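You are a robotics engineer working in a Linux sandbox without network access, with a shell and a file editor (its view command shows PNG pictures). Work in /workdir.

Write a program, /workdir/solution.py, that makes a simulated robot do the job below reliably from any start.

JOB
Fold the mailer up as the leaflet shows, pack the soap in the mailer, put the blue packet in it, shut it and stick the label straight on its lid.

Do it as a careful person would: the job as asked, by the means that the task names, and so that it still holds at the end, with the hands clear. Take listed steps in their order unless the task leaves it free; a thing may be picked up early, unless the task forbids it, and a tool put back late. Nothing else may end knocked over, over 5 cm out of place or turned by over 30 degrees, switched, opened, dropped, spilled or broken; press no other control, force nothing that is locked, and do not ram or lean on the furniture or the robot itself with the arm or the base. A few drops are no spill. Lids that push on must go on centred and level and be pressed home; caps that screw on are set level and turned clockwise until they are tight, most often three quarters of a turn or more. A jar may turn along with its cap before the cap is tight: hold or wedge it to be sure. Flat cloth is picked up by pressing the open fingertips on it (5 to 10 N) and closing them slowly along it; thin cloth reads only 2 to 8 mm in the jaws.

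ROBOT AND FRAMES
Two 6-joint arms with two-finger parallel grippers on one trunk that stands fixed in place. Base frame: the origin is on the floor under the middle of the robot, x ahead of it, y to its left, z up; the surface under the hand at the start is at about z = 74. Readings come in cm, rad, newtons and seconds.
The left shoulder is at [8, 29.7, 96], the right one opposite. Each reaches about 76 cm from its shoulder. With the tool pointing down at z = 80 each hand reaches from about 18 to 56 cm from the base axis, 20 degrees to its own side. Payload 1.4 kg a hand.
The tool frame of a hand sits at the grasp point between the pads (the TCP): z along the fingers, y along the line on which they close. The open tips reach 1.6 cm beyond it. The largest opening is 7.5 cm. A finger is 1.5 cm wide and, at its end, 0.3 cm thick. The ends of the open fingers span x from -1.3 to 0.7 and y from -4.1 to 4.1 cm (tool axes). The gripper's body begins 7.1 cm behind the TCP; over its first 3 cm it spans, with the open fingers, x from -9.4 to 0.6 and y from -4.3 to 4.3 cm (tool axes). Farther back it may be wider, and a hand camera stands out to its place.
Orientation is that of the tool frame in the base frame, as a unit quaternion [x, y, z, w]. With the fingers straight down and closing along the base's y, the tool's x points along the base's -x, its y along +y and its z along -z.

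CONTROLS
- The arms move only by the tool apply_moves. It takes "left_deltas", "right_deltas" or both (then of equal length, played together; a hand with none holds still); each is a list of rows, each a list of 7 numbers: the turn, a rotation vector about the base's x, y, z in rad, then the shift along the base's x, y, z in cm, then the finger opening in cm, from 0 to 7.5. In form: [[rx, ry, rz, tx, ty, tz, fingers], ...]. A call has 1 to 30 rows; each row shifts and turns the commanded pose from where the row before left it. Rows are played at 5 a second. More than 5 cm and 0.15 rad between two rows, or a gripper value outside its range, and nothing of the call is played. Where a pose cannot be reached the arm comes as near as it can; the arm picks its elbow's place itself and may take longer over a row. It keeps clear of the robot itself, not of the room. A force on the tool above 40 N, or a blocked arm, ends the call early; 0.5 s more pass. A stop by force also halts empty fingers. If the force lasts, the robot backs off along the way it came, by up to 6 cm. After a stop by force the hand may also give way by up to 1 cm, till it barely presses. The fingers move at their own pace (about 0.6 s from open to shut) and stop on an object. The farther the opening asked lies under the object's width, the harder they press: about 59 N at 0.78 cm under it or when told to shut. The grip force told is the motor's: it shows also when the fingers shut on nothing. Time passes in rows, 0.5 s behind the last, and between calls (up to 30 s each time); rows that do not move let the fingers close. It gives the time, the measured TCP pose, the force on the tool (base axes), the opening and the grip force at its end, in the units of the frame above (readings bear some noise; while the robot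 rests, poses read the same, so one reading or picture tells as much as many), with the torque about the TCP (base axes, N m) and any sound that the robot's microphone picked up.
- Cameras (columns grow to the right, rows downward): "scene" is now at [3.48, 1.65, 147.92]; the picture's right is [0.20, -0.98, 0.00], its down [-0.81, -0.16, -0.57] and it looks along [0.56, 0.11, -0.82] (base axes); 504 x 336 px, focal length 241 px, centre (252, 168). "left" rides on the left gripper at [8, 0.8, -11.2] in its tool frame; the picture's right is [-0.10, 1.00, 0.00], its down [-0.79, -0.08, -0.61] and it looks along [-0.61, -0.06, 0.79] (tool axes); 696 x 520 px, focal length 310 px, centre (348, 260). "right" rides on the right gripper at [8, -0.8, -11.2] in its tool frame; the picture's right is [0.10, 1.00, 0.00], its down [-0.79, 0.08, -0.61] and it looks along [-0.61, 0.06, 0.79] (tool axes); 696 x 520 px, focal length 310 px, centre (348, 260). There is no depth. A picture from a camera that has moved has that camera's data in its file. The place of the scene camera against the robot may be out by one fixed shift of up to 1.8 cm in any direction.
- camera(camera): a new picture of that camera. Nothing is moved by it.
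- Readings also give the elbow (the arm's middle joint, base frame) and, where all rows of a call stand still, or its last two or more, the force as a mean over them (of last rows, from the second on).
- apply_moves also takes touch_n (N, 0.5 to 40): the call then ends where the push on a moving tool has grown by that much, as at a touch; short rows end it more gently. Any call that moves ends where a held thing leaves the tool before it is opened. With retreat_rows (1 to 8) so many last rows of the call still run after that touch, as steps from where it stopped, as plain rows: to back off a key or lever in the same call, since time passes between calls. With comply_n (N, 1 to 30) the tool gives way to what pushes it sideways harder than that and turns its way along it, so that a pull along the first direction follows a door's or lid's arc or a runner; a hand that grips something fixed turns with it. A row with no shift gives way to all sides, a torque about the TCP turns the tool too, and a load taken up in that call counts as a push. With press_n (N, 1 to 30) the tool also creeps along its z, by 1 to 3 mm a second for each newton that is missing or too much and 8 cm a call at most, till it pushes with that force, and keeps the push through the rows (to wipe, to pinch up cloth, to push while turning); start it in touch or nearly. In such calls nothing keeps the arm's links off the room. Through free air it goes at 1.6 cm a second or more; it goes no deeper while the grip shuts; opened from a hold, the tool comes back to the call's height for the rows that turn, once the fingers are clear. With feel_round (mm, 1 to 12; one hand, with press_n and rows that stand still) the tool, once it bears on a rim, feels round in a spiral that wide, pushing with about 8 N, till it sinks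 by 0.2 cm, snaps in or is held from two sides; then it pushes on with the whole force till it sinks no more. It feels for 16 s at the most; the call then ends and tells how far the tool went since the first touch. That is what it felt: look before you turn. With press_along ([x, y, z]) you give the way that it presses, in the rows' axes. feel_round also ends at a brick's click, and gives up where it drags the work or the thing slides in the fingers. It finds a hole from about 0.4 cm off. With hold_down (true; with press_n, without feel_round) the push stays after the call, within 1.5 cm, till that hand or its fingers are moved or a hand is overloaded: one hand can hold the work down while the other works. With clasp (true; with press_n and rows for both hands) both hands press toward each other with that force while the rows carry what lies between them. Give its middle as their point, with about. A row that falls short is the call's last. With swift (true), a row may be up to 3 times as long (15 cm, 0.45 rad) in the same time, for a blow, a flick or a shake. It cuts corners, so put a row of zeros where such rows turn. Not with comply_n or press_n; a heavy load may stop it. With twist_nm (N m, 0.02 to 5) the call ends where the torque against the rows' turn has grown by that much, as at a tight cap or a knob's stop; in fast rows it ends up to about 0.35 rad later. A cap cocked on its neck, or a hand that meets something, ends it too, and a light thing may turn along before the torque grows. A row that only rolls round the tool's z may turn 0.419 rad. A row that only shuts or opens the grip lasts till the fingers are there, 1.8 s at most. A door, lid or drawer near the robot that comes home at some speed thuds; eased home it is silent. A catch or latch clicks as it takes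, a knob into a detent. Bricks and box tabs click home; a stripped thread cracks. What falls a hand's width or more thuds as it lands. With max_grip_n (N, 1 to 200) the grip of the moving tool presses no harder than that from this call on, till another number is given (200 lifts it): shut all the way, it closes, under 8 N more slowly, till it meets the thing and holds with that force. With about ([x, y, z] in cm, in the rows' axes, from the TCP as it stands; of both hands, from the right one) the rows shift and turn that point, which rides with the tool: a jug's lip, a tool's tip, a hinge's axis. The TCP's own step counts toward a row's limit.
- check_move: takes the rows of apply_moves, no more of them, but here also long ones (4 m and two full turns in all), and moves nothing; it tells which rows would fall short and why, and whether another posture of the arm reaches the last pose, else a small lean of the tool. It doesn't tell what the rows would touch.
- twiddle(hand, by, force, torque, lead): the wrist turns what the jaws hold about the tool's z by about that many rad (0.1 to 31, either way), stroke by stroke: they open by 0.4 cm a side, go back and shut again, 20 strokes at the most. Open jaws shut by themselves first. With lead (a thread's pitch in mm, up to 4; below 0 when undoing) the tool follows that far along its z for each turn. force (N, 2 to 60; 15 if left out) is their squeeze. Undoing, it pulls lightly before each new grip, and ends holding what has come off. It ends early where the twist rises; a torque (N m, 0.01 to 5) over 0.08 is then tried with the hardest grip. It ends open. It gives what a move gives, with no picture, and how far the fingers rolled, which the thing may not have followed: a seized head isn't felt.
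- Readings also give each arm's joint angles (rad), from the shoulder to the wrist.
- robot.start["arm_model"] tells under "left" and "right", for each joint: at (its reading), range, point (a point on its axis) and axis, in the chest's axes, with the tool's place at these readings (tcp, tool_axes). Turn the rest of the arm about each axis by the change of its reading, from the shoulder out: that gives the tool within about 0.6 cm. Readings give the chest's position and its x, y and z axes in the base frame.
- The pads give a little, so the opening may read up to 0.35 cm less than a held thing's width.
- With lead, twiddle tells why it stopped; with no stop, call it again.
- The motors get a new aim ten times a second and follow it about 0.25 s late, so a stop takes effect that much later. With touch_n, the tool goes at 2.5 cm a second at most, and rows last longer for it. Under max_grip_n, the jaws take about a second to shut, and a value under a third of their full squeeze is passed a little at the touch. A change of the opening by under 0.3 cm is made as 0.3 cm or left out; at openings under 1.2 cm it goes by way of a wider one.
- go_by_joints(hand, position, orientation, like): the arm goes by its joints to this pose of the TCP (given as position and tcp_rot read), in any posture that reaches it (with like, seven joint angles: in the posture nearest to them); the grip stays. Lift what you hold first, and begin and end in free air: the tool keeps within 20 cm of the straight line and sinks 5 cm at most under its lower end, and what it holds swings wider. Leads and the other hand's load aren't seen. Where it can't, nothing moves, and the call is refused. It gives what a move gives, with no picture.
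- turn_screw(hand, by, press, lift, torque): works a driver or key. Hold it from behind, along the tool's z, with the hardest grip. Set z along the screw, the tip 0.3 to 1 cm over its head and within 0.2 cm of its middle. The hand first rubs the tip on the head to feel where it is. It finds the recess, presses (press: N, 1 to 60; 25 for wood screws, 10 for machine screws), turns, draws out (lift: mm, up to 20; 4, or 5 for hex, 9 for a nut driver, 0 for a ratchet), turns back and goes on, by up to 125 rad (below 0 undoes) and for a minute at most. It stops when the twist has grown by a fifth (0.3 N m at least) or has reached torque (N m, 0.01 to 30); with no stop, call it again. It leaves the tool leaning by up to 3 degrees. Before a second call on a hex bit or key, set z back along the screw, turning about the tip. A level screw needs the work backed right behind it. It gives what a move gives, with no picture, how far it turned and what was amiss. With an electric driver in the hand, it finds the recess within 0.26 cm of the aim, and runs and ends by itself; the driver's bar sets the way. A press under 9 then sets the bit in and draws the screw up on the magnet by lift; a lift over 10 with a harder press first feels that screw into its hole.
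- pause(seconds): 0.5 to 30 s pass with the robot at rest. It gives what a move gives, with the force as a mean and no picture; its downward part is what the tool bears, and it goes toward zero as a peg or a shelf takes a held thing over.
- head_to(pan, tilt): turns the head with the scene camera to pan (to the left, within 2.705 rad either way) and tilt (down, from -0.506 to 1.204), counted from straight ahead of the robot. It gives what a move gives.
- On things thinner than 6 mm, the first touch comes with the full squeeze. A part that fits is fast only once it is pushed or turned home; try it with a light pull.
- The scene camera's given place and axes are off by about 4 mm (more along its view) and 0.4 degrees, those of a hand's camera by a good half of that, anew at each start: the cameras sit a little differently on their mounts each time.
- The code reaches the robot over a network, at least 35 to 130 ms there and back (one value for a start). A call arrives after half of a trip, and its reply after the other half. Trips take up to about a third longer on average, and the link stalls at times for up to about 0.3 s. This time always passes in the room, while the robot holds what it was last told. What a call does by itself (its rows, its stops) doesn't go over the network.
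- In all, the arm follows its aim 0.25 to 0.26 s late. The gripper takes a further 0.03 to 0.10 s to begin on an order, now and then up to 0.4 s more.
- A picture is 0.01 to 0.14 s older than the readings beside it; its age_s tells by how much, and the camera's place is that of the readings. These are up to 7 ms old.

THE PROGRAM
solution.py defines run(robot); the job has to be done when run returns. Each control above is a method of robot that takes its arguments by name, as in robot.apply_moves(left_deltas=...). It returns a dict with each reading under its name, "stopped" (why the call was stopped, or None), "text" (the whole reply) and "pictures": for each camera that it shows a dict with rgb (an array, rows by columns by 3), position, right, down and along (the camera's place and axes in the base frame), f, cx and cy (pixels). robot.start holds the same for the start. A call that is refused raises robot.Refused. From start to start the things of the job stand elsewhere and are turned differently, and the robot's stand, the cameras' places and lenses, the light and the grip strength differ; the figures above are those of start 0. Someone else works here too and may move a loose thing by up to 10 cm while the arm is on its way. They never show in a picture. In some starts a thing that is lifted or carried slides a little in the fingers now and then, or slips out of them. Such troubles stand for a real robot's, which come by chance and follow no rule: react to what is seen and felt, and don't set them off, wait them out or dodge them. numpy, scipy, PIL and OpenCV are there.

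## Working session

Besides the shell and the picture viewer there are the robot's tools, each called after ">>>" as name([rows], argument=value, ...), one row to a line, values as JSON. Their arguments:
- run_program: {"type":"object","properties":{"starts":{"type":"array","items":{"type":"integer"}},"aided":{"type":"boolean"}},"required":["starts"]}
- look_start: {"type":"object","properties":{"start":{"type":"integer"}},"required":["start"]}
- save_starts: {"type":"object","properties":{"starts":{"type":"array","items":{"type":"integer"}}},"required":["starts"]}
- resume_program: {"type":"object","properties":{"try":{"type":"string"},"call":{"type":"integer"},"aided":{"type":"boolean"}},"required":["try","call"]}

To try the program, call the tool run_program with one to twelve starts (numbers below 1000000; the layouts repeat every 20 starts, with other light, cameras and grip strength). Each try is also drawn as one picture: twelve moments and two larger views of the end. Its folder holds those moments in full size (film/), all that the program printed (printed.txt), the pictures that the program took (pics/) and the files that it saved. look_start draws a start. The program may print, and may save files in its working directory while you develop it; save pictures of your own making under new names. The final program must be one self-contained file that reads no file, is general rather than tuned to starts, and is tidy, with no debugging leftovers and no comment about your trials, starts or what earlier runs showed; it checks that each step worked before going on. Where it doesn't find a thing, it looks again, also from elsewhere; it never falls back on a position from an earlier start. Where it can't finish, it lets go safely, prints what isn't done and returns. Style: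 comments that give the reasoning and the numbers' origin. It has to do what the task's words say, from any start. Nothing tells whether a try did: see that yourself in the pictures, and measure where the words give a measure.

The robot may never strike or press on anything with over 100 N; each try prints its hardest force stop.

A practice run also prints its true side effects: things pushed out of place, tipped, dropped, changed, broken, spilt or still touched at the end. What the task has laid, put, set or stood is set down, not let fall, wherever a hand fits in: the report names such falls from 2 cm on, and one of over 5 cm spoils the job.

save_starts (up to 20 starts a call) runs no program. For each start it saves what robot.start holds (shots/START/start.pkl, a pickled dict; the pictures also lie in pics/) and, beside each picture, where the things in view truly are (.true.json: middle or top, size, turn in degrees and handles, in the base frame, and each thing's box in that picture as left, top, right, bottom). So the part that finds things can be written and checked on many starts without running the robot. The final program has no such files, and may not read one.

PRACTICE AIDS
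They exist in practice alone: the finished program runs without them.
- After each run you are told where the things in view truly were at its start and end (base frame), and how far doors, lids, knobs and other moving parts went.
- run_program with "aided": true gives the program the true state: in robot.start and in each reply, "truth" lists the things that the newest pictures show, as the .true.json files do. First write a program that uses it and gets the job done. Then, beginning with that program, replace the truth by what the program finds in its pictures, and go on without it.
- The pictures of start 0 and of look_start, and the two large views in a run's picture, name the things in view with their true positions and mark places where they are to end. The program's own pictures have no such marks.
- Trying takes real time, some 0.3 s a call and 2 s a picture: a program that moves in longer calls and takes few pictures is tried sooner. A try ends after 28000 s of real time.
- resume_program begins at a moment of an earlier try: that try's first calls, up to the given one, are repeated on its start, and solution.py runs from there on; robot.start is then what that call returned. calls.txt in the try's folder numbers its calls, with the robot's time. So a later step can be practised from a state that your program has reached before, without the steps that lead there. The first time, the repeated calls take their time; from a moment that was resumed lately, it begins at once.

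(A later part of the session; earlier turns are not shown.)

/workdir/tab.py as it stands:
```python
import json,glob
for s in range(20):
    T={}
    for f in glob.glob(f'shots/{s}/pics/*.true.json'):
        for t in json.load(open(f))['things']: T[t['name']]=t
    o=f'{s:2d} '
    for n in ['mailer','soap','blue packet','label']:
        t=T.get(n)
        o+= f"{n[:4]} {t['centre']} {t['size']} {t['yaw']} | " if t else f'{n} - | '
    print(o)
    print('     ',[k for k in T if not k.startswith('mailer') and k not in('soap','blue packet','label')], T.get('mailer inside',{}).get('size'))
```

```bash
cd /workdir; cat dev/lib/c_vision.py dev/lib/d_rig.py
```

```text
# --------------------------------------------------------------------------- seeing

class View:
    """A picture together with the pose of the camera that took it."""

    def __init__(self, picture, camera):
        self.rgb = np.asarray(picture["rgb"], np.float32)
        self.camera = camera
        self.f = picture["f"]
        self.centre = np.array([picture["cx"], picture["cy"]]) - 0.5
        self.soft = cv2.GaussianBlur(self.rgb, (0, 0), 0.8)
        # Card is redder than it is green, the table top the other way round, and greys are
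        # neither. Dividing by the brightness takes shadows out.
        red, green = self.soft[..., 0], self.soft[..., 1]
        self.hue = (red - green) / (red + green + 20)
        self.warmth = red - self.soft[..., 2]

    def pixels(self, points, camera=None):
        p = at(inv(self.camera if camera is None else camera), points)
        return p[..., :2] / np.maximum(p[..., 2:], 0.1) * self.f + self.centre

    def on_level(self, pixels, z):
        """Where the rays through these pixels meet the level plane at height z."""
        flat = (np.asarray(pixels, float) - self.centre) / self.f
        rays = np.concatenate([flat, np.ones_like(flat[..., :1])], -1) @ self.camera[:3, :3].T
        return self.camera[:3, 3] + rays * (z - self.camera[2, 3]) / np.minimum(rays[..., 2:], -1e-3)

    def sample(self, image, pixels):
        return map_coordinates(image, [pixels[..., 1], pixels[..., 0]], order=1, cval=np.nan)

    def top_view(self, image, z):
        """An image laid onto the level plane z, over the map of the table."""
        uv = self.pixels(np.dstack([MAP_XY, np.full(MAP_XY.shape[:2], z)])).astype(np.float32)
        return cv2.remap(image, uv[..., 0], uv[..., 1], cv2.INTER_LINEAR)


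CARD_HUE, TABLE_HUE = 0.035, -0.05      # card reads about 0.10, the table about -0.12
MAP_STEP, MAP_ORIGIN = 0.4, np.array([-10.0, -70.0])
MAP_XY = np.dstack(np.meshgrid(np.arange(250), np.arange(350))) * MAP_STEP + MAP_ORIGIN


def find_blank(view):
    """Match the flat blank's shape to the card-coloured part of a top view."""
    hue = view.top_view(view.hue, TABLE + CARD)
    votes = ((hue > CARD_HUE) & (hue < 0.25)).astype(np.float32) - (hue < TABLE_HUE)
    half = int(29 / MAP_STEP)
    votes = cv2.copyMakeBorder(votes, half, half, half, half, cv2.BORDER_CONSTANT, value=0)
    best = (0.0, None)
    for yaw in range(-180, 180, 3):
        shape = np.zeros((2 * half + 1,) * 2, np.float32)
        for _, _, outline in PANELS.values():
            corners = outline @ rz(yaw)[:2, :2].T / MAP_STEP + half
            cv2.fillPoly(shape, [np.round(corners).astype(np.int32)], 1.0)
        # Only a band along the outline counts: card within it, table without.
        band = np.ones((11, 11))
        pattern = 2 * shape - cv2.erode(shape, band) - cv2.dilate(shape, band)
        _, score, _, place = cv2.minMaxLoc(cv2.matchTemplate(votes, pattern, cv2.TM_CCORR))
        score /= np.abs(pattern).sum()
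        if score > best[0]:
            best = (score, Mailer(*(MAP_ORIGIN + MAP_STEP * np.array(place)), yaw))
    return best[1] if best[0] > 0.45 else None


def _edge_samples():
    """For each panel, points 6 mm apart along its outline and their outward normals."""
    samples = {}
    for name, (_, _, outline) in PANELS.items():
        points, normals = [], []
        for a, b in zip(outline, np.roll(outline, -1, 0)):
            count = int(np.linalg.norm(b - a) / 0.6)
            if count > 1:
                points += [a + (b - a) * (k + 0.5) / count for k in range(count)]
                normals += [unit([b[1] - a[1], a[0] - b[0], 0])] * count
        samples[name] = np.c_[points, np.zeros(len(points))], np.array(normals)
    return samples


EDGE_SAMPLES = _edge_samples()


class Outline:
    """The mailer's outline against the table in one view, paired with edges in the picture."""

    def __init__(self, view, mailer, reach):
        self.view = view
        placed = mailer.placements()
        cover = np.zeros(view.hue.shape, np.uint8)
        names, points, inner, outer, along = [], [], [], [], []
        for index, (name, T) in enumerate(placed.items()):
            # The cut edges are dark, so what shows is the outline of the face toward the camera.
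            face = CARD if at(inv(T), view.camera[:3, 3])[2] > 0 else 0.0
            outline = PANELS[name][2]
            corners = view.pixels(at(T, np.c_[outline, np.full(len(outline), face)]))
            cv2.fillPoly(cover, [np.round(corners.clip(-9e3, 9e3)).astype(np.int32)], 1)
            p, n = EDGE_SAMPLES[name]
            p = p + [0, 0, face]
            names += [index] * len(p)
            points.append(p)
            inner.append(at(T, p))
            outer.append(at(T, p + 0.02 * n))
            along.append(at(T, p + 0.02 * np.cross(UP, n)))
        uv = view.pixels(np.vstack(inner))
        normal = unit(view.pixels(np.vstack(along)) - uv)[:, ::-1] * [1, -1]
        normal *= np.sign(((view.pixels(np.vstack(outer)) - uv) * normal).sum(1))[:, None]
        free = view.sample(cover.astype(np.float32), uv + 3 * normal) == 0
        uv, normal = uv[free], normal[free]

        # Along each normal, take the steepest fall in warmth that has card within and table without.
        offsets = np.arange(-reach - 7, reach + 7.1, 0.5)
        line = uv[:, None] + offsets[:, None] * normal[:, None]
        warmth, hue = view.sample(view.warmth, line), view.sample(view.hue, line)
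        fall = np.nan_to_num(np.roll(warmth, 1, 1) - np.roll(warmth, -1, 1))
        fits = (np.roll(hue, 6, 1) > CARD_HUE) & (
            np.fmin(np.roll(hue, -7, 1), np.roll(hue, -14, 1)) < TABLE_HUE)
        score = fall * fits * (np.abs(offsets) <= reach)
        rows, k = np.arange(len(uv)), score.argmax(1)
        a, b, c = fall[rows, k - 1], fall[rows, k], fall[rows, k + 1]
        fine = np.clip(0.25 * (a - c) / np.minimum(a - 2 * b + c, -1e-6), -0.5, 0.5)
        found = score[rows, k] > 3
        self.panel = np.array(names)[free][found]
        self.points = np.vstack(points)[free][found]
        self.normal = normal[found]
        self.seen = (uv + normal * (offsets[k] + fine)[:, None])[found]

    def misses(self, mailer, camera=None):
        """Pixels between each outline point and the edge that it was paired with."""
        T = np.array(list(mailer.placements().values()))[self.panel]
        points = np.einsum("nij,nj->ni", T[:, :3, :3], self.points) + T[:, :3, 3]
        return ((self.view.pixels(points, camera) - self.seen) * self.normal).sum(1)


def soften(misses, scale):
    """Residuals whose squares grow only slowly beyond scale, so wrong pairs do little harm."""
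    return np.sign(misses) * np.sqrt(np.log1p((misses / scale) ** 2))


def locate_camera(view, mailer, reaches):
    """Move view.camera until the known mailer fits the picture.

    Returns how well each direction of the pose is pinned down (a weight matrix), or None.
    """
    for reach in reaches:
        outline, start, scale = Outline(view, mailer, reach), view.camera, max(0.5, reach / 6)
        fit = least_squares(lambda v: np.r_[soften(outline.misses(mailer, start @ twist(v)), scale),
                                            v * [0.5, 0.5, 0.5, 0.2, 0.2, 0.2]],
                            np.zeros(6), max_nfev=12)
        view.camera = start @ twist(fit.x)
    good = np.abs(outline.misses(mailer)) < 0.7
    if good.sum() < 70 or good.mean() < 0.75:
        return None
    # The arm repeats its pose to about 0.4 mm and 0.08 degrees, however sharp the picture is.
    spread = np.linalg.inv(fit.jac.T @ fit.jac) + np.diag([0.04] * 3 + [0.08] * 3) ** 2
    return np.linalg.cholesky(np.linalg.inv(spread)).T


def fit_mailer(views, mailer, spreads, reaches=(16, 8, 4, 3)):
    """Adjust the parts of the mailer's state named in spreads (their likely errors) to the views.

    Returns the new state and, for each panel, how many of its outline points agree with it.
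    """
    keys = list(spreads)
    scales = np.array([spreads[k] for k in keys])
    start = np.array([mailer[k] for k in keys])
    v = np.zeros(len(keys))

    def state(v):
        return mailer.changed(dict(zip(keys, start + v * scales)))

    for reach in reaches:
        outlines, scale = [Outline(view, state(v), reach) for view in views], max(1.0, reach / 4)
        v = least_squares(lambda v: np.concatenate(
            [soften(o.misses(state(v)), scale) for o in outlines] + [0.7 * v]), v, max_nfev=10).x
    agreeing = np.concatenate([o.panel[np.abs(o.misses(state(v))) < 2] for o in outlines])
    return state(v), dict(zip(PANELS, np.bincount(agreeing, minlength=len(PANELS))))


# --------------------------------------------------------------------------- moving

class Rig:
    """The robot, moved and read in true (calibrated) coordinates."""

    def __init__(self, robot):
        self.robot = robot
        self.left, self.right = Arm("left", robot.start), Arm("right", robot.start)
        self.arms = self.left, self.right
        self.reply = robot.start
        self.scene_fix = np.eye(4)

    def note(self, reply):
        self.reply = reply
        for arm in self.arms:
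            arm.take_reading(reply)
        return reply

    def rows(self, ways, speed):
        """Rows that take each arm through its (pose, gap) waypoints, in step with the other.

        speed is in cm a second; a hand turns 3 degrees in the time that it goes 1 cm.
        """
        rows = {arm: [] for arm in ways}
        ends = {arm: [] for arm in ways}
        last = {arm: (arm.command, arm.gap_command) for arm in ways}
        for k in range(max(map(len, ways.values()))):
            legs, count = {}, 1
            for arm, way in ways.items():
                T, gap = way[k] if k < len(way) else (None, None)
                A, B = last[arm][0], last[arm][0] if T is None else arm.to_reading(T)
                last[arm] = B, last[arm][1] if gap is None else float(gap)
                legs[arm] = A, B
                d, w = map(np.linalg.norm, step_between(A, B))
                count = max(count, int(np.ceil(max(d / min(speed / 5, 4.8),
                                                   w / min(np.radians(3 * speed / 5), 0.14)))))
            for arm, (A, B) in legs.items():
                d, w = step_between(A, B)
                rows[arm] += [[*map(float, w / count), *map(float, d / count), last[arm][1]]] * count
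                ends[arm] += [blend(A, B, (i + 1) / count) for i in range(count)]
        return rows, ends

    def follow(self, ways, speed=10.0, **options):
        """Play the waypoints. Returns why the robot stopped early, or None."""
        rows, ends = self.rows(ways, speed)
        for k in range(0, len(next(iter(rows.values()))), 30):
            part = {arm.name + "_deltas": rows[arm][k:k + 30] for arm in ways}
            stopped = self.note(self.robot.apply_moves(**part, **options))["stopped"]
            for arm in ways:
                arm.command = arm.reading.copy() if stopped else ends[arm][k:k + 30][-1]
                arm.gap_command = rows[arm][k:k + 30][-1][6]
            if stopped:
                return stopped
        return None

    def go(self, arm, T=None, gap=None, speed=10.0, **options):
        return self.follow({arm: [(T, gap)]}, speed, **options)

    def settle(self, arm, T, within=0.08):
        """In free air: take out what friction and sag leave between the aim and the tool."""
        for _ in range(3):
            if np.linalg.norm(at(arm.here, [0, 0, TIP]) - at(T, [0, 0, TIP])) < within:
                break
            arm.command = blend(arm.command, arm.reading, 0.7)
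            self.go(arm, T)

    def swing(self, arm, T, gap=None):
        """Waypoints to T along which the joints turn evenly, and so stay within their ranges."""
        a, b = arm.joints(arm.command), arm.motor_joints(T)
        count = int(np.abs(b - a).max() / 0.1) + 1
        return [(arm.to_true(arm.frames(a + (b - a) * (k + 1) / count)[-1]), gap)
                for k in range(count)]

    def wait(self, seconds=0.5):
        self.note(self.robot.pause(seconds=seconds))

    def look(self, arm):
        picture = self.robot.camera(camera=arm.name)["pictures"][arm.name]
        reading = camera_pose(picture) @ inv(arm.mount)
        view = View(picture, arm.camera_at(reading))
        view.reading = reading
        return view

    def overview(self):
        picture = self.robot.camera(camera="scene")["pictures"]["scene"]
        return View(picture, camera_pose(picture) @ self.scene_fix)

    def rest_pose(self, arm):
        """High and to the side: clear of the table's things and of the scene camera's view."""
        return shift(22, 52 * arm.side, 96) @ rz(50 * arm.side) @ DOWN


# --------------------------------------------------------------------------- calibration

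def calibration_poses(arm, target, count):
    """Tool poses whose camera looks at the target, with wrist postures as unlike as can be."""
    rng = np.random.default_rng(0)
    options = []
    for _ in range(1500):
        R = rz(rng.uniform(-180, 180)) @ rx(rng.uniform(-35, 35)) @ ry(rng.uniform(-35, 25)) @ DOWN
        sight = R[:3, :3] @ unit([-0.4, 0, 0.92])       # the middle of what the fingers leave free
        T = shift(*(target - rng.uniform(22, 32) * sight - at(R, arm.mount[:3, 3]))) @ R
        hand = at(T, [[0, 0, 0], [10, 0, -12], [-9, 0, -8], [-4, 0, -20]])
        # Over the label feeder, and short of the leaflet that stands behind the blank.
        if T[2, 3] > TABLE + 11 and hand[:, 0].max() < 54 and hand[:, 0].min() > 20 \
                and sight[2] < -0.65 and arm.slack(T) > 0.2:
            options.append(T)
    if len(options) < count:
        raise Failed("the mailer lies out of the hands' reach")
    postures = np.array([arm.joints(T) * [1.5, 1, 1, 1.5, 1.5, 0.7] for T in options])
    chosen = [int(np.argmax([T[2, 3] - 10 * T[2, 2] for T in options]))]
    while len(chosen) < count:
        chosen.append(int(np.linalg.norm(postures[:, None] - postures[chosen], axis=2).min(1).argmax()))
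    return [options[k] for k in sorted(chosen, key=lambda k: postures[k, 5])]


def fit_errors(arms, shots, mailer):
    """Fit the arms' errors and the blank's place to camera poses measured against the blank.

    Each shot is (arm, tool reading, camera pose in the blank's frame, weights). Returns the
    blank and how badly each shot fits.
    """
    def unpack(v):
        errors = {arm: v[3 + 15 * k:18 + 15 * k] * Arm.SPREAD for k, arm in enumerate(arms)}
        return errors, Mailer(mailer["x"] + 3 * v[0], mailer["y"] + 3 * v[1], mailer["yaw"] + 3 * v[2])

    def misses(v):
        errors, blank = unpack(v)
        rows = []
        for arm, reading, camera, weights in shots:
            d, w = step_between(np.eye(4), inv(blank.frame @ camera) @ arm.camera_at(reading, errors[arm]))
            rows.append(weights @ np.r_[d, np.degrees(w)])
        return np.array(rows)

    v = np.concatenate([np.zeros(3)] + [arm.error / Arm.SPREAD for arm in arms])
    v = least_squares(lambda v: np.r_[misses(v).ravel(), v], v, max_nfev=5).x
    errors, blank = unpack(v)
    for arm in arms:
        arm.error = errors[arm]
    return blank, np.sqrt((misses(v) ** 2).mean(1))


def calibrate(rig):
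    """Find the flat blank and use it as a target to learn where hands and cameras truly are."""
    rig.follow({arm: rig.swing(arm, rig.rest_pose(arm), 0) for arm in rig.arms}, 22)
    rig.note(rig.robot.head_to(pan=0.1, tilt=1.05))
    scene = rig.overview()
    told = scene.camera
    blank = find_blank(scene)
    if blank is None:
        raise Failed("no flat mailer in sight")
    blank, _ = fit_mailer([scene], blank, dict(x=2, y=2, yaw=5), (4, 3))
    shots = []
    for arm in rig.arms:
        for T in calibration_poses(arm, at(blank.frame, [0, 4, 0]), 7):
            rig.follow({arm: rig.swing(arm, T) + [(None, None)] * 2}, 22)
            view = rig.look(arm)
            weights = locate_camera(view, blank, (40, 25, 12, 5, 3))
            if weights is not None:
                shots.append((arm, view.reading, inv(blank.frame) @ view.camera, weights))
                if sum(shot[0] is arm for shot in shots) == 1:
                    blank, _ = fit_errors(rig.arms, shots, blank)
        rig.follow({arm: rig.swing(arm, rig.rest_pose(arm))}, 22)
    blank, misses = fit_errors(rig.arms, shots, blank)
    log("cal", misses, blank["x"], blank["y"], blank["yaw"], "\n", rig.left.error, "\n", rig.right.error)
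    locate_camera(scene, blank, (8, 4, 3))
    rig.scene_fix = inv(told) @ scene.camera
    return blank
```

```bash
cd /workdir; cat dev/dbg.py dev/x.py dev/e.py dev/vv.py dev/sheet.py; python3 dev/tab.py
```

```text
import pickle, os, time
np.set_printoptions(precision=2,suppress=True,linewidth=220)
def log(*a):
    with open('log.txt','a') as f: print(*[round(float(x),2) if isinstance(x,(float,np.floating)) else x for x in a],file=f)
TN={'front wall':'front','back wall':'back','lid':'lid','tuck flap':'tuck'}
for _s,_t in(('right','+'),('left','-')):
    for _a,_b in(('front ear','front ear'),('back ear','back ear'),('lid wing','wing'),('outer wall','side'),('wall top','rim'),('inner wall','inner')): TN[_s+' '+_a]=_b+_t
def truth(reply):
    o={}
    for t in reply.get('truth',[]):
        if t['name']=='mailer': o.update(x=t['centre'][0],y=t['centre'][1],yaw=t['yaw'],tilt=t['tilt'],z=round(t['centre'][2]-74.15,2))
        elif t['name'][7:] in TN: o[TN[t['name'][7:]]]=t['now']
    return o
def ab(k): return k.replace('front ear','fe').replace('back ear','be')
def fmt(st): return ' '.join(f'{ab(k)}={v:.1f}' if k in('x','y','z') else f'{ab(k)}={v:.0f}' for k,v in sorted(st.items(),key=lambda kv:(kv[0] not in('x','y','yaw'),kv[0])) if abs(v)>0.55 or k in('x','y'))
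def rep(rig,tag,*arms):
    L=rig.reply
    ex=[l[:70] for l in L['text'].split('\n') if not l.startswith(('left','right','time','chest','head'))]
    s=''
    for a in arms:
        d,w=step_between(a.command,a.reading)
        s+=f" {a.name[0]}:e{np.round(d,2).tolist()} {np.degrees(np.linalg.norm(w)):.1f} F{np.round(a.force).astype(int).tolist()} g{a.gap}".replace(', ',',')
    log(f"{L.get('time')} {tag}{s} | {fmt(truth(L))}",*ex)
class Spy:
    """counts calls and keeps every picture with its truth"""
    def __init__(s,robot,n=0): s._r=robot; s.start=robot.start; s.Refused=robot.Refused; s.n=n; s.cam=None
    def __getattr__(s,k):
        f=getattr(s._r,k)
        def g(**kw):
            s.n+=1; r=f(**kw)
            if k=='camera': s.cam=r
            return r
        return g
def keep(rig,tag,**extra):
    pickle.dump(dict(n=rig.robot.n,fix=rig.scene_fix,reply={k:v for k,v in rig.reply.items() if k!='pictures'},arms={a.name:dict(a.__dict__) for a in rig.arms},**extra),open(f'keep_{tag}.pkl','wb')); log('KEEP',tag,'call',rig.robot.n)
def restore(robot,path):
    d=pickle.load(open('/workdir/runs/'+path,'rb'))
    rig=Rig.__new__(Rig); rig.robot=Spy(robot,d['n']); rig.scene_fix=d['fix']; rig.reply=d['reply']
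    rig.left,rig.right=Arm.__new__(Arm),Arm.__new__(Arm); rig.arms=rig.left,rig.right
    rig.left.__dict__.update(d['arms']['left']); rig.right.__dict__.update(d['arms']['right'])
    return rig,d
def snap(rig,arm,tag):
    v=rig.look(arm) if arm else rig.overview()
    pickle.dump(dict(rgb=v.rgb.astype(np.uint8),camera=v.camera,f=v.f,cx=v.centre[0]+.5,cy=v.centre[1]+.5,truth=rig.robot.cam.get('truth')),open(f'view_{rig.robot.n:03d}_{tag}.pkl','wb'))
    log('   pic',rig.robot.n,tag,fmt(truth(rig.robot.cam))); return v
def tool(C,u,r,a,lean,pitch=0,flip=False,gap=0,finger=0,dz=0):
    """finger=+1: the outer finger's tip is at the point, -1 the inner, 0 the middle"""
    p=shift(u,r*np.cos(np.radians(a)),r*np.sin(np.radians(a))+dz)
    return C@p@rx(-lean)@shift(y=-finger*gap/2)@ry(pitch)@rz(180*flip)@DOWN@shift(-0.15,0,-TIP),gap
def touch(rig,arm,T,d,n=4):
    st=rig.go(arm,shift(*d)@T,speed=0.7,touch_n=n)
    got=(at(arm.here,[0,0,TIP])-at(T,[0,0,TIP]))@unit(d); log('   touch',got,bool(st),arm.force); return got
def hold(rig,arm,T,n=12,gap=0):
    rig.follow({arm:rig.swing(arm,shift(z=4)@T,gap)},22); rig.go(arm,shift(z=0.3)@T)
    rig.note(rig.robot.apply_moves(**{arm.name+'_deltas':[[0]*6+[gap]]*6},press_n=n,press_along=[0,0,-1],hold_down=True)); rep(rig,'hold',arm)
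def unhold(rig,arm,z=4):
    rig.go(arm,shift(z=z)@arm.aim); arm.command=arm.reading.copy()
def tool(C,u,r,a,lean,pitch=0,flip=False,gap=0,finger=0,dz=0):
    """finger=+1: the outer finger's tip is at the point, -1 the inner, 0 the middle"""
    p=shift(u,r*np.cos(np.radians(a)),r*np.sin(np.radians(a))+dz)
    return C@p@rx(-lean)@shift(y=-finger*gap/2)@ry(pitch)@rz(180*flip)@DOWN@shift(-0.15,0,-TIP),gap
def touch(rig,arm,T,d,n=4):
    st=rig.go(arm,shift(*d)@T,speed=0.7,touch_n=n)
    got=(at(arm.here,[0,0,TIP])-at(T,[0,0,TIP]))@unit(d); log('   touch',got,bool(st),arm.force); return got
def hold(rig,arm,T,n=12,gap=0):
    rig.follow({arm:rig.swing(arm,shift(z=4)@T,gap)},22); rig.go(arm,shift(z=0.3)@T)
    rig.note(rig.robot.apply_moves(**{arm.name+'_deltas':[[0]*6+[gap]]*6},press_n=n,press_along=[0,0,-1],hold_down=True)); rep(rig,'hold',arm)
def unhold(rig,arm,z=4):
    rig.go(arm,shift(z=z)@arm.aim); arm.command=arm.reading.copy()
def run(robot):
    rig,d=restore(robot,'011_start3/keep_cal.pkl'); m=Mailer(0,0,0).changed(d['m']); L,R=rig.arms
    hold(rig,L,m.frame@shift(3,4,0.3)@ry(-25)@DOWN@shift(z=-TIP))
    C=m.crease('front'); k=dict(pitch=-25,flip=False)
    T,g=tool(C,-3,5.8,0,25,gap=3,finger=1,**k)
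    rig.follow({R:rig.swing(R,shift(z=4)@T,3)},22); rig.go(R,shift(z=0.8)@T); rig.settle(R,shift(z=0.8)@T)
    dz=0.8-touch(rig,R,shift(z=0.8)@T,[0,0,-1.4])+0.08
    P=lambda r,a,lean,g=3,f=1: tool(C,-3,r,a,lean,gap=g,finger=f,dz=dz,**k)
    rig.follow({R:[P(5.8,0,25),P(4.7,0,25)]},1.5); rep(rig,'push',R); snap(rig,R,'a')
    for a,r in ((5,4.7),(12,4.7),(22,4.7),(35,4.6),(50,4.4),(55,3.2)):
        rig.follow({R:[P(r,a,25)]},2); rep(rig,f'lift{a}',R)
    if truth(rig.reply).get('front',0)<20: return
    rig.follow({R:[P(3,65,25,0)]*4},max_grip_n=15); rep(rig,'grip',R)
    unhold(rig,L); rig.go(L,m.frame@shift(-14,-4,10)@rz(-90)@ry(-10)@rz(90)@rx(-20)@DOWN); snap(rig,L,'a'); rig.wait(); keep(rig,'pinch',m=m.state,dz=dz)
    cur=65
    for A,wait in((70,0),(90,0),(90,10),(110,0),(125,0),(125,10)):
        rig.follow({R:[P(3,a,90-a,0) for a in np.linspace(cur,A,6)]})
        if wait: rig.wait(wait)
        rep(rig,f'fold{A}',R)
        rig.follow({R:[P(3,A,90-A,4,0)]+[P(3.5,a,90-a,6,0) for a in np.linspace(A,max(A-30,60),4)]}); rep(rig,'rel')
        rig.wait(5); rep(rig,'+5')
        cur=max(60,truth(rig.reply).get('front',60))
        rig.follow({R:[P(3,cur,90-cur,6,0)]+[P(3,cur,90-cur,0,0)]*4})
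    snap(rig,L,'a')
import sys;sys.path.insert(0,'/workdir')
from solution import *
import glob
from PIL import Image
def lv(run,n,start=''):
    f=sorted(glob.glob(f'/workdir/runs/{run:03d}_*{start}/view_{n:03d}*' if isinstance(n,int) else f'/workdir/runs/{run:03d}_*{start}/view_*{n}.pkl'))[0]
    return lf(f)
def lf(f):
    d=pickle.load(open(f,'rb')); v=View(d,d['camera']); v.truth=truth(dict(truth=d['truth'] or [])); v.things={t['name']:t for t in d['truth'] or []}; v.file=f; return v
def sv(im,n='a'): Image.fromarray(np.clip(im,0,255).astype(np.uint8)).save(f'/workdir/v/{n}.png')
import sys,glob,os
from PIL import Image,ImageDraw
# usage: sheet.py run out cols scale [names...]   (hand pictures are turned upright)
run=glob.glob(f'/workdir/runs/{int(sys.argv[1]):03d}_*')[0]; out=sys.argv[2]; cols=int(sys.argv[3]); sc=float(sys.argv[4])
fs=[]
for n in sys.argv[5:]: fs+=sorted(glob.glob(f'{run}/pics/{n}*.png'))
if not sys.argv[5:]: fs=[f for f in sorted(glob.glob(f'{run}/pics/*.png')) if '/000_' not in f]
ims=[Image.open(f) for f in fs]
w=int(max(i.width for i in ims)*sc);h=int(max(i.height for i in ims)*sc)
W=Image.new('RGB',(w*cols,h*((len(fs)+cols-1)//cols)))
for i,(f,im) in enumerate(zip(fs,ims)):
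    if 'scene' not in f: im=im.rotate(180)
    k=min(w/im.width,h/im.height); im=im.resize((int(im.width*k),int(im.height*k)),Image.LANCZOS)
    ImageDraw.Draw(im).text((3,3),os.path.basename(f),fill=(255,255,0)); W.paste(im,(w*(i%cols),h*(i//cols)))
W.save('/workdir/v/'+out+'.png'); print([os.path.basename(f) for f in fs])
python3.13: can't open file '/workdir/dev/tab.py': [Errno 2] No such file or directory
```

```bash
cd /workdir; ls; python3 tab.py; ls v | head -100; ls runs/012_start3 runs/012_start3/film; cat runs/012_start3/log.txt
```

```text
dev
pics
runs
shots
solution.py
start0
tab.py
v
 0 mail [51.2, 6.8, 74.1] [18.6, 10.3, 0.3] 37.0 | soap [44.0, 39.6, 74.9] [8.5, 5.2, 1.9] 64.0 | blue [59.2, 44.9, 74.8] [6.0, 4.2, 1.7] 0.0 | labe [54.4, -24.5, 81.5] [5.0, 7.5, 0.0] -110.0 | 
      [] [14.2, 7.6]
 1 mail [39.9, 10.6, 74.1] [18.6, 10.3, 0.3] 81.0 | soap [35.4, 48.7, 74.9] [8.5, 5.2, 1.9] 86.0 | blue [31.9, 33.8, 74.8] [6.0, 4.2, 1.7] 36.0 | labe [34.0, -24.0, 81.5] [5.0, 7.5, 0.0] -110.0 | 
      ['label feeder', 'bottle cap'] [14.2, 7.6]
 2 mail [33.8, 5.0, 74.1] [18.6, 10.3, 0.3] -72.0 | soap [31.0, 49.6, 74.9] [8.5, 5.2, 1.9] 72.0 | blue [49.9, 28.8, 74.8] [6.0, 4.2, 1.7] -59.0 | labe [52.2, -25.3, 81.5] [5.0, 7.5, 0.0] -88.0 | 
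      [] [14.2, 7.6]
 3 mail [37.1, 0.1, 74.1] [18.6, 10.3, 0.3] -84.0 | soap [57.1, 25.3, 74.9] [8.5, 5.2, 1.9] -99.0 | blue [35.8, 36.7, 74.8] [6.0, 4.2, 1.7] -66.0 | labe [54.3, -26.1, 81.5] [5.0, 7.5, 0.0] -86.0 | 
      [] [14.2, 7.6]
 4 mail [41.8, 13.7, 74.1] [18.6, 10.3, 0.3] -76.0 | soap [52.6, 47.2, 74.9] [8.5, 5.2, 1.9] 104.0 | blue [52.7, 35.8, 74.8] [6.0, 4.2, 1.7] -166.0 | labe [41.8, -21.0, 81.5] [5.0, 7.5, 0.0] -69.0 | 
      ['label feeder'] [14.2, 7.6]
 5 mail [51.5, 0.7, 74.1] [18.6, 10.3, 0.3] 112.0 | soap [45.6, 39.4, 74.9] [8.5, 5.2, 1.9] -132.0 | blue [36.3, 23.8, 74.8] [6.0, 4.2, 1.7] -73.0 | labe [49.3, -33.8, 81.5] [5.0, 7.5, 0.0] -103.0 | 
      [] [14.2, 7.6]
 6 mail [41.2, -10.7, 74.1] [18.6, 10.3, 0.3] 129.0 | soap [40.1, 23.2, 74.9] [8.5, 5.2, 1.9] -146.0 | blue [48.3, 36.2, 74.8] [6.0, 4.2, 1.7] -116.0 | labe [56.8, -36.5, 81.5] [5.0, 7.5, 0.0] -128.0 | 
      [] [14.2, 7.6]
 7 mail [39.9, -0.3, 74.2] [18.6, 10.3, 0.3] -70.0 | soap [32.6, 39.2, 74.9] [8.5, 5.2, 1.9] -1.0 | blue [68.9, 31.7, 74.8] [6.0, 4.2, 1.7] -19.0 | labe [52.2, -21.8, 81.5] [5.0, 7.5, 0.0] -82.0 | 
      ['bottle cap'] [14.2, 7.6]
 8 mail [33.2, -1.6, 74.1] [18.6, 10.3, 0.3] 135.0 | soap [35.6, 38.7, 74.9] [8.5, 5.2, 1.9] -123.0 | blue [47.4, 26.3, 74.8] [6.0, 4.2, 1.7] -37.0 | labe [39.8, -30.1, 81.5] [5.0, 7.5, 0.0] -97.0 | 
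      [] [14.2, 7.6]
 9 mail [33.5, -1.5, 74.1] [18.6, 10.3, 0.3] -135.0 | soap [43.5, 25.7, 74.9] [8.5, 5.2, 1.9] -119.0 | blue [27.2, 27.4, 74.8] [6.0, 4.2, 1.7] -166.0 | labe [45.2, -34.3, 81.5] [5.0, 7.5, 0.0] -74.0 | 
      [] [14.2, 7.6]
10 mail [27.3, -8.6, 74.1] [18.6, 10.3, 0.3] -91.0 | soap [46.9, 10.6, 74.9] [8.5, 5.2, 1.9] 84.0 | blue [37.5, 18.0, 74.8] [6.0, 4.2, 1.7] -68.0 | labe [44.8, -46.1, 81.5] [5.0, 7.5, 0.0] -84.0 | 
      ['folded red t-shirt'] [14.2, 7.6]
11 mail [41.8, -10.1, 74.1] [18.6, 10.3, 0.3] -33.0 | soap [51.7, 29.8, 74.9] [8.5, 5.2, 1.9] 121.0 | blue [29.4, 7.4, 74.8] [6.0, 4.2, 1.7] 67.0 | labe [36.6, -40.2, 81.5] [5.0, 7.5, 0.0] -60.0 | 
      ['label feeder'] [14.2, 7.6]
12 mail [48.4, -17.4, 74.1] [18.6, 10.3, 0.3] -16.0 | soap [32.8, 33.6, 74.9] [8.5, 5.2, 1.9] -144.0 | blue [30.4, 2.0, 74.8] [6.0, 4.2, 1.7] -117.0 | labe [53.7, -37.1, 81.5] [5.0, 7.5, 0.0] -79.0 | 
      [] [14.2, 7.6]
13 mail [37.9, 12.6, 74.1] [18.6, 10.3, 0.3] -71.0 | soap [28.6, 44.7, 74.9] [8.5, 5.2, 1.9] -161.0 | blue [45.7, 39.8, 74.8] [6.0, 4.2, 1.7] -179.0 | labe [32.6, -28.8, 81.5] [5.0, 7.5, 0.0] -79.0 | 
      [] [14.2, 7.6]
14 mail [38.5, 2.7, 74.1] [18.6, 10.3, 0.3] -78.0 | soap [32.8, 30.0, 74.9] [8.5, 5.2, 1.9] 158.0 | blue [51.0, 23.3, 74.8] [6.0, 4.2, 1.7] 52.0 | labe [46.1, -30.4, 81.5] [5.0, 7.5, 0.0] -126.0 | 
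      [] [14.2, 7.6]
15 mail [32.3, -1.2, 74.1] [18.6, 10.3, 0.3] -81.0 | soap [47.5, 18.2, 74.9] [8.5, 5.2, 1.9] -152.0 | blue [36.8, 23.0, 74.8] [6.0, 4.2, 1.7] 12.0 | labe [42.2, -24.4, 81.5] [5.0, 7.5, 0.0] -114.0 | 
      [] [14.2, 7.6]
16 mail [40.5, -1.2, 74.1] [18.6, 10.3, 0.3] 103.0 | soap [33.6, 25.2, 74.9] [8.5, 5.2, 1.9] 144.0 | blue [44.2, 38.6, 74.8] [6.0, 4.2, 1.7] 23.0 | labe [31.6, -42.2, 81.5] [5.0, 7.5, 0.0] -96.0 | 
      [] [14.2, 7.6]
17 mail [29.0, 12.3, 74.1] [18.6, 10.3, 0.3] -71.0 | soap [48.9, 42.1, 74.9] [8.5, 5.2, 1.9] -27.0 | blue [38.9, 35.6, 74.8] [6.0, 4.2, 1.7] -82.0 | labe [36.7, -18.0, 81.5] [5.0, 7.5, 0.0] -58.0 | 
      ['label feeder'] [14.2, 7.6]
18 mail [35.2, -0.6, 74.1] [18.6, 10.3, 0.3] -115.0 | soap [28.8, 42.2, 74.9] [8.5, 5.2, 1.9] 43.0 | blue [44.0, 27.0, 74.8] [6.0, 4.2, 1.7] 45.0 | labe [40.4, -26.1, 81.5] [5.0, 7.5, 0.0] -108.0 | 
      ['label feeder', 'bottle cap'] [14.2, 7.6]
19 mail [37.3, -0.4, 74.1] [18.6, 10.3, 0.3] -142.0 | soap [53.5, 24.1, 74.9] [8.5, 5.2, 1.9] 136.0 | blue [31.6, 21.1, 74.8] [6.0, 4.2, 1.7] 125.0 | labe [33.5, -31.4, 81.5] [5.0, 7.5, 0.0] -70.0 | 
      ['label feeder'] [14.2, 7.6]
a.png
b.png
blank.png
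leaf.png
scenes0.png
scenes1.png
runs/012_start3:
calls.txt
film
film.png
log.txt
pics
printed.txt
solution.py
view_047_a.pkl

runs/012_start3/film:
00_0s.png
01_5s.png
02_19s.png
03_24s.png
04_40s.png
05_52s.png
06_66s.png
07_73s.png
08_88s.png
09_98s.png
10_110s.png
11_113s.png
91.4 hold l:e[-0.06,0.05,-0.08] 0.5 F[-2,2,13] g0.0 | x=37.1 y=0.1 yaw=-84
   touch 0.38 True [-2.4 -1.9  2.8]
105.6 push r:e[-0.65,-0.01,-0.13] 1.1 F[-7,-3,12] g3.01 | x=37.1 y=0.1 yaw=-84
   pic 47 a x=37.1 y=0.1 yaw=-84
106.8 lift5 r:e[-0.68,0.01,-0.4] 1.5 F[-2,1,-1] g3.02 | x=37.1 y=0.1 yaw=-84
107.8 lift12 r:e[-0.21,0.09,-0.08] 0.7 F[0,1,-1] g3.0 | x=37.1 y=0.1 yaw=-84
109.1 lift22 r:e[-0.1,0.09,-0.1] 0.6 F[0,1,-2] g3.0 | x=37.1 y=0.1 yaw=-84
110.3 lift35 r:e[-0.03,0.11,-0.03] 0.5 F[0,0,-1] g3.0 | x=37.1 y=0.1 yaw=-84
111.8 lift50 r:e[-0.07,0.16,-0.02] 0.5 F[0,0,-1] g3.0 | x=37.1 y=0.1 yaw=-84
113.2 lift55 r:e[-0.08,0.02,-0.11] 0.4 F[0,0,1] g3.0 | x=37.1 y=0.1 yaw=-84
```

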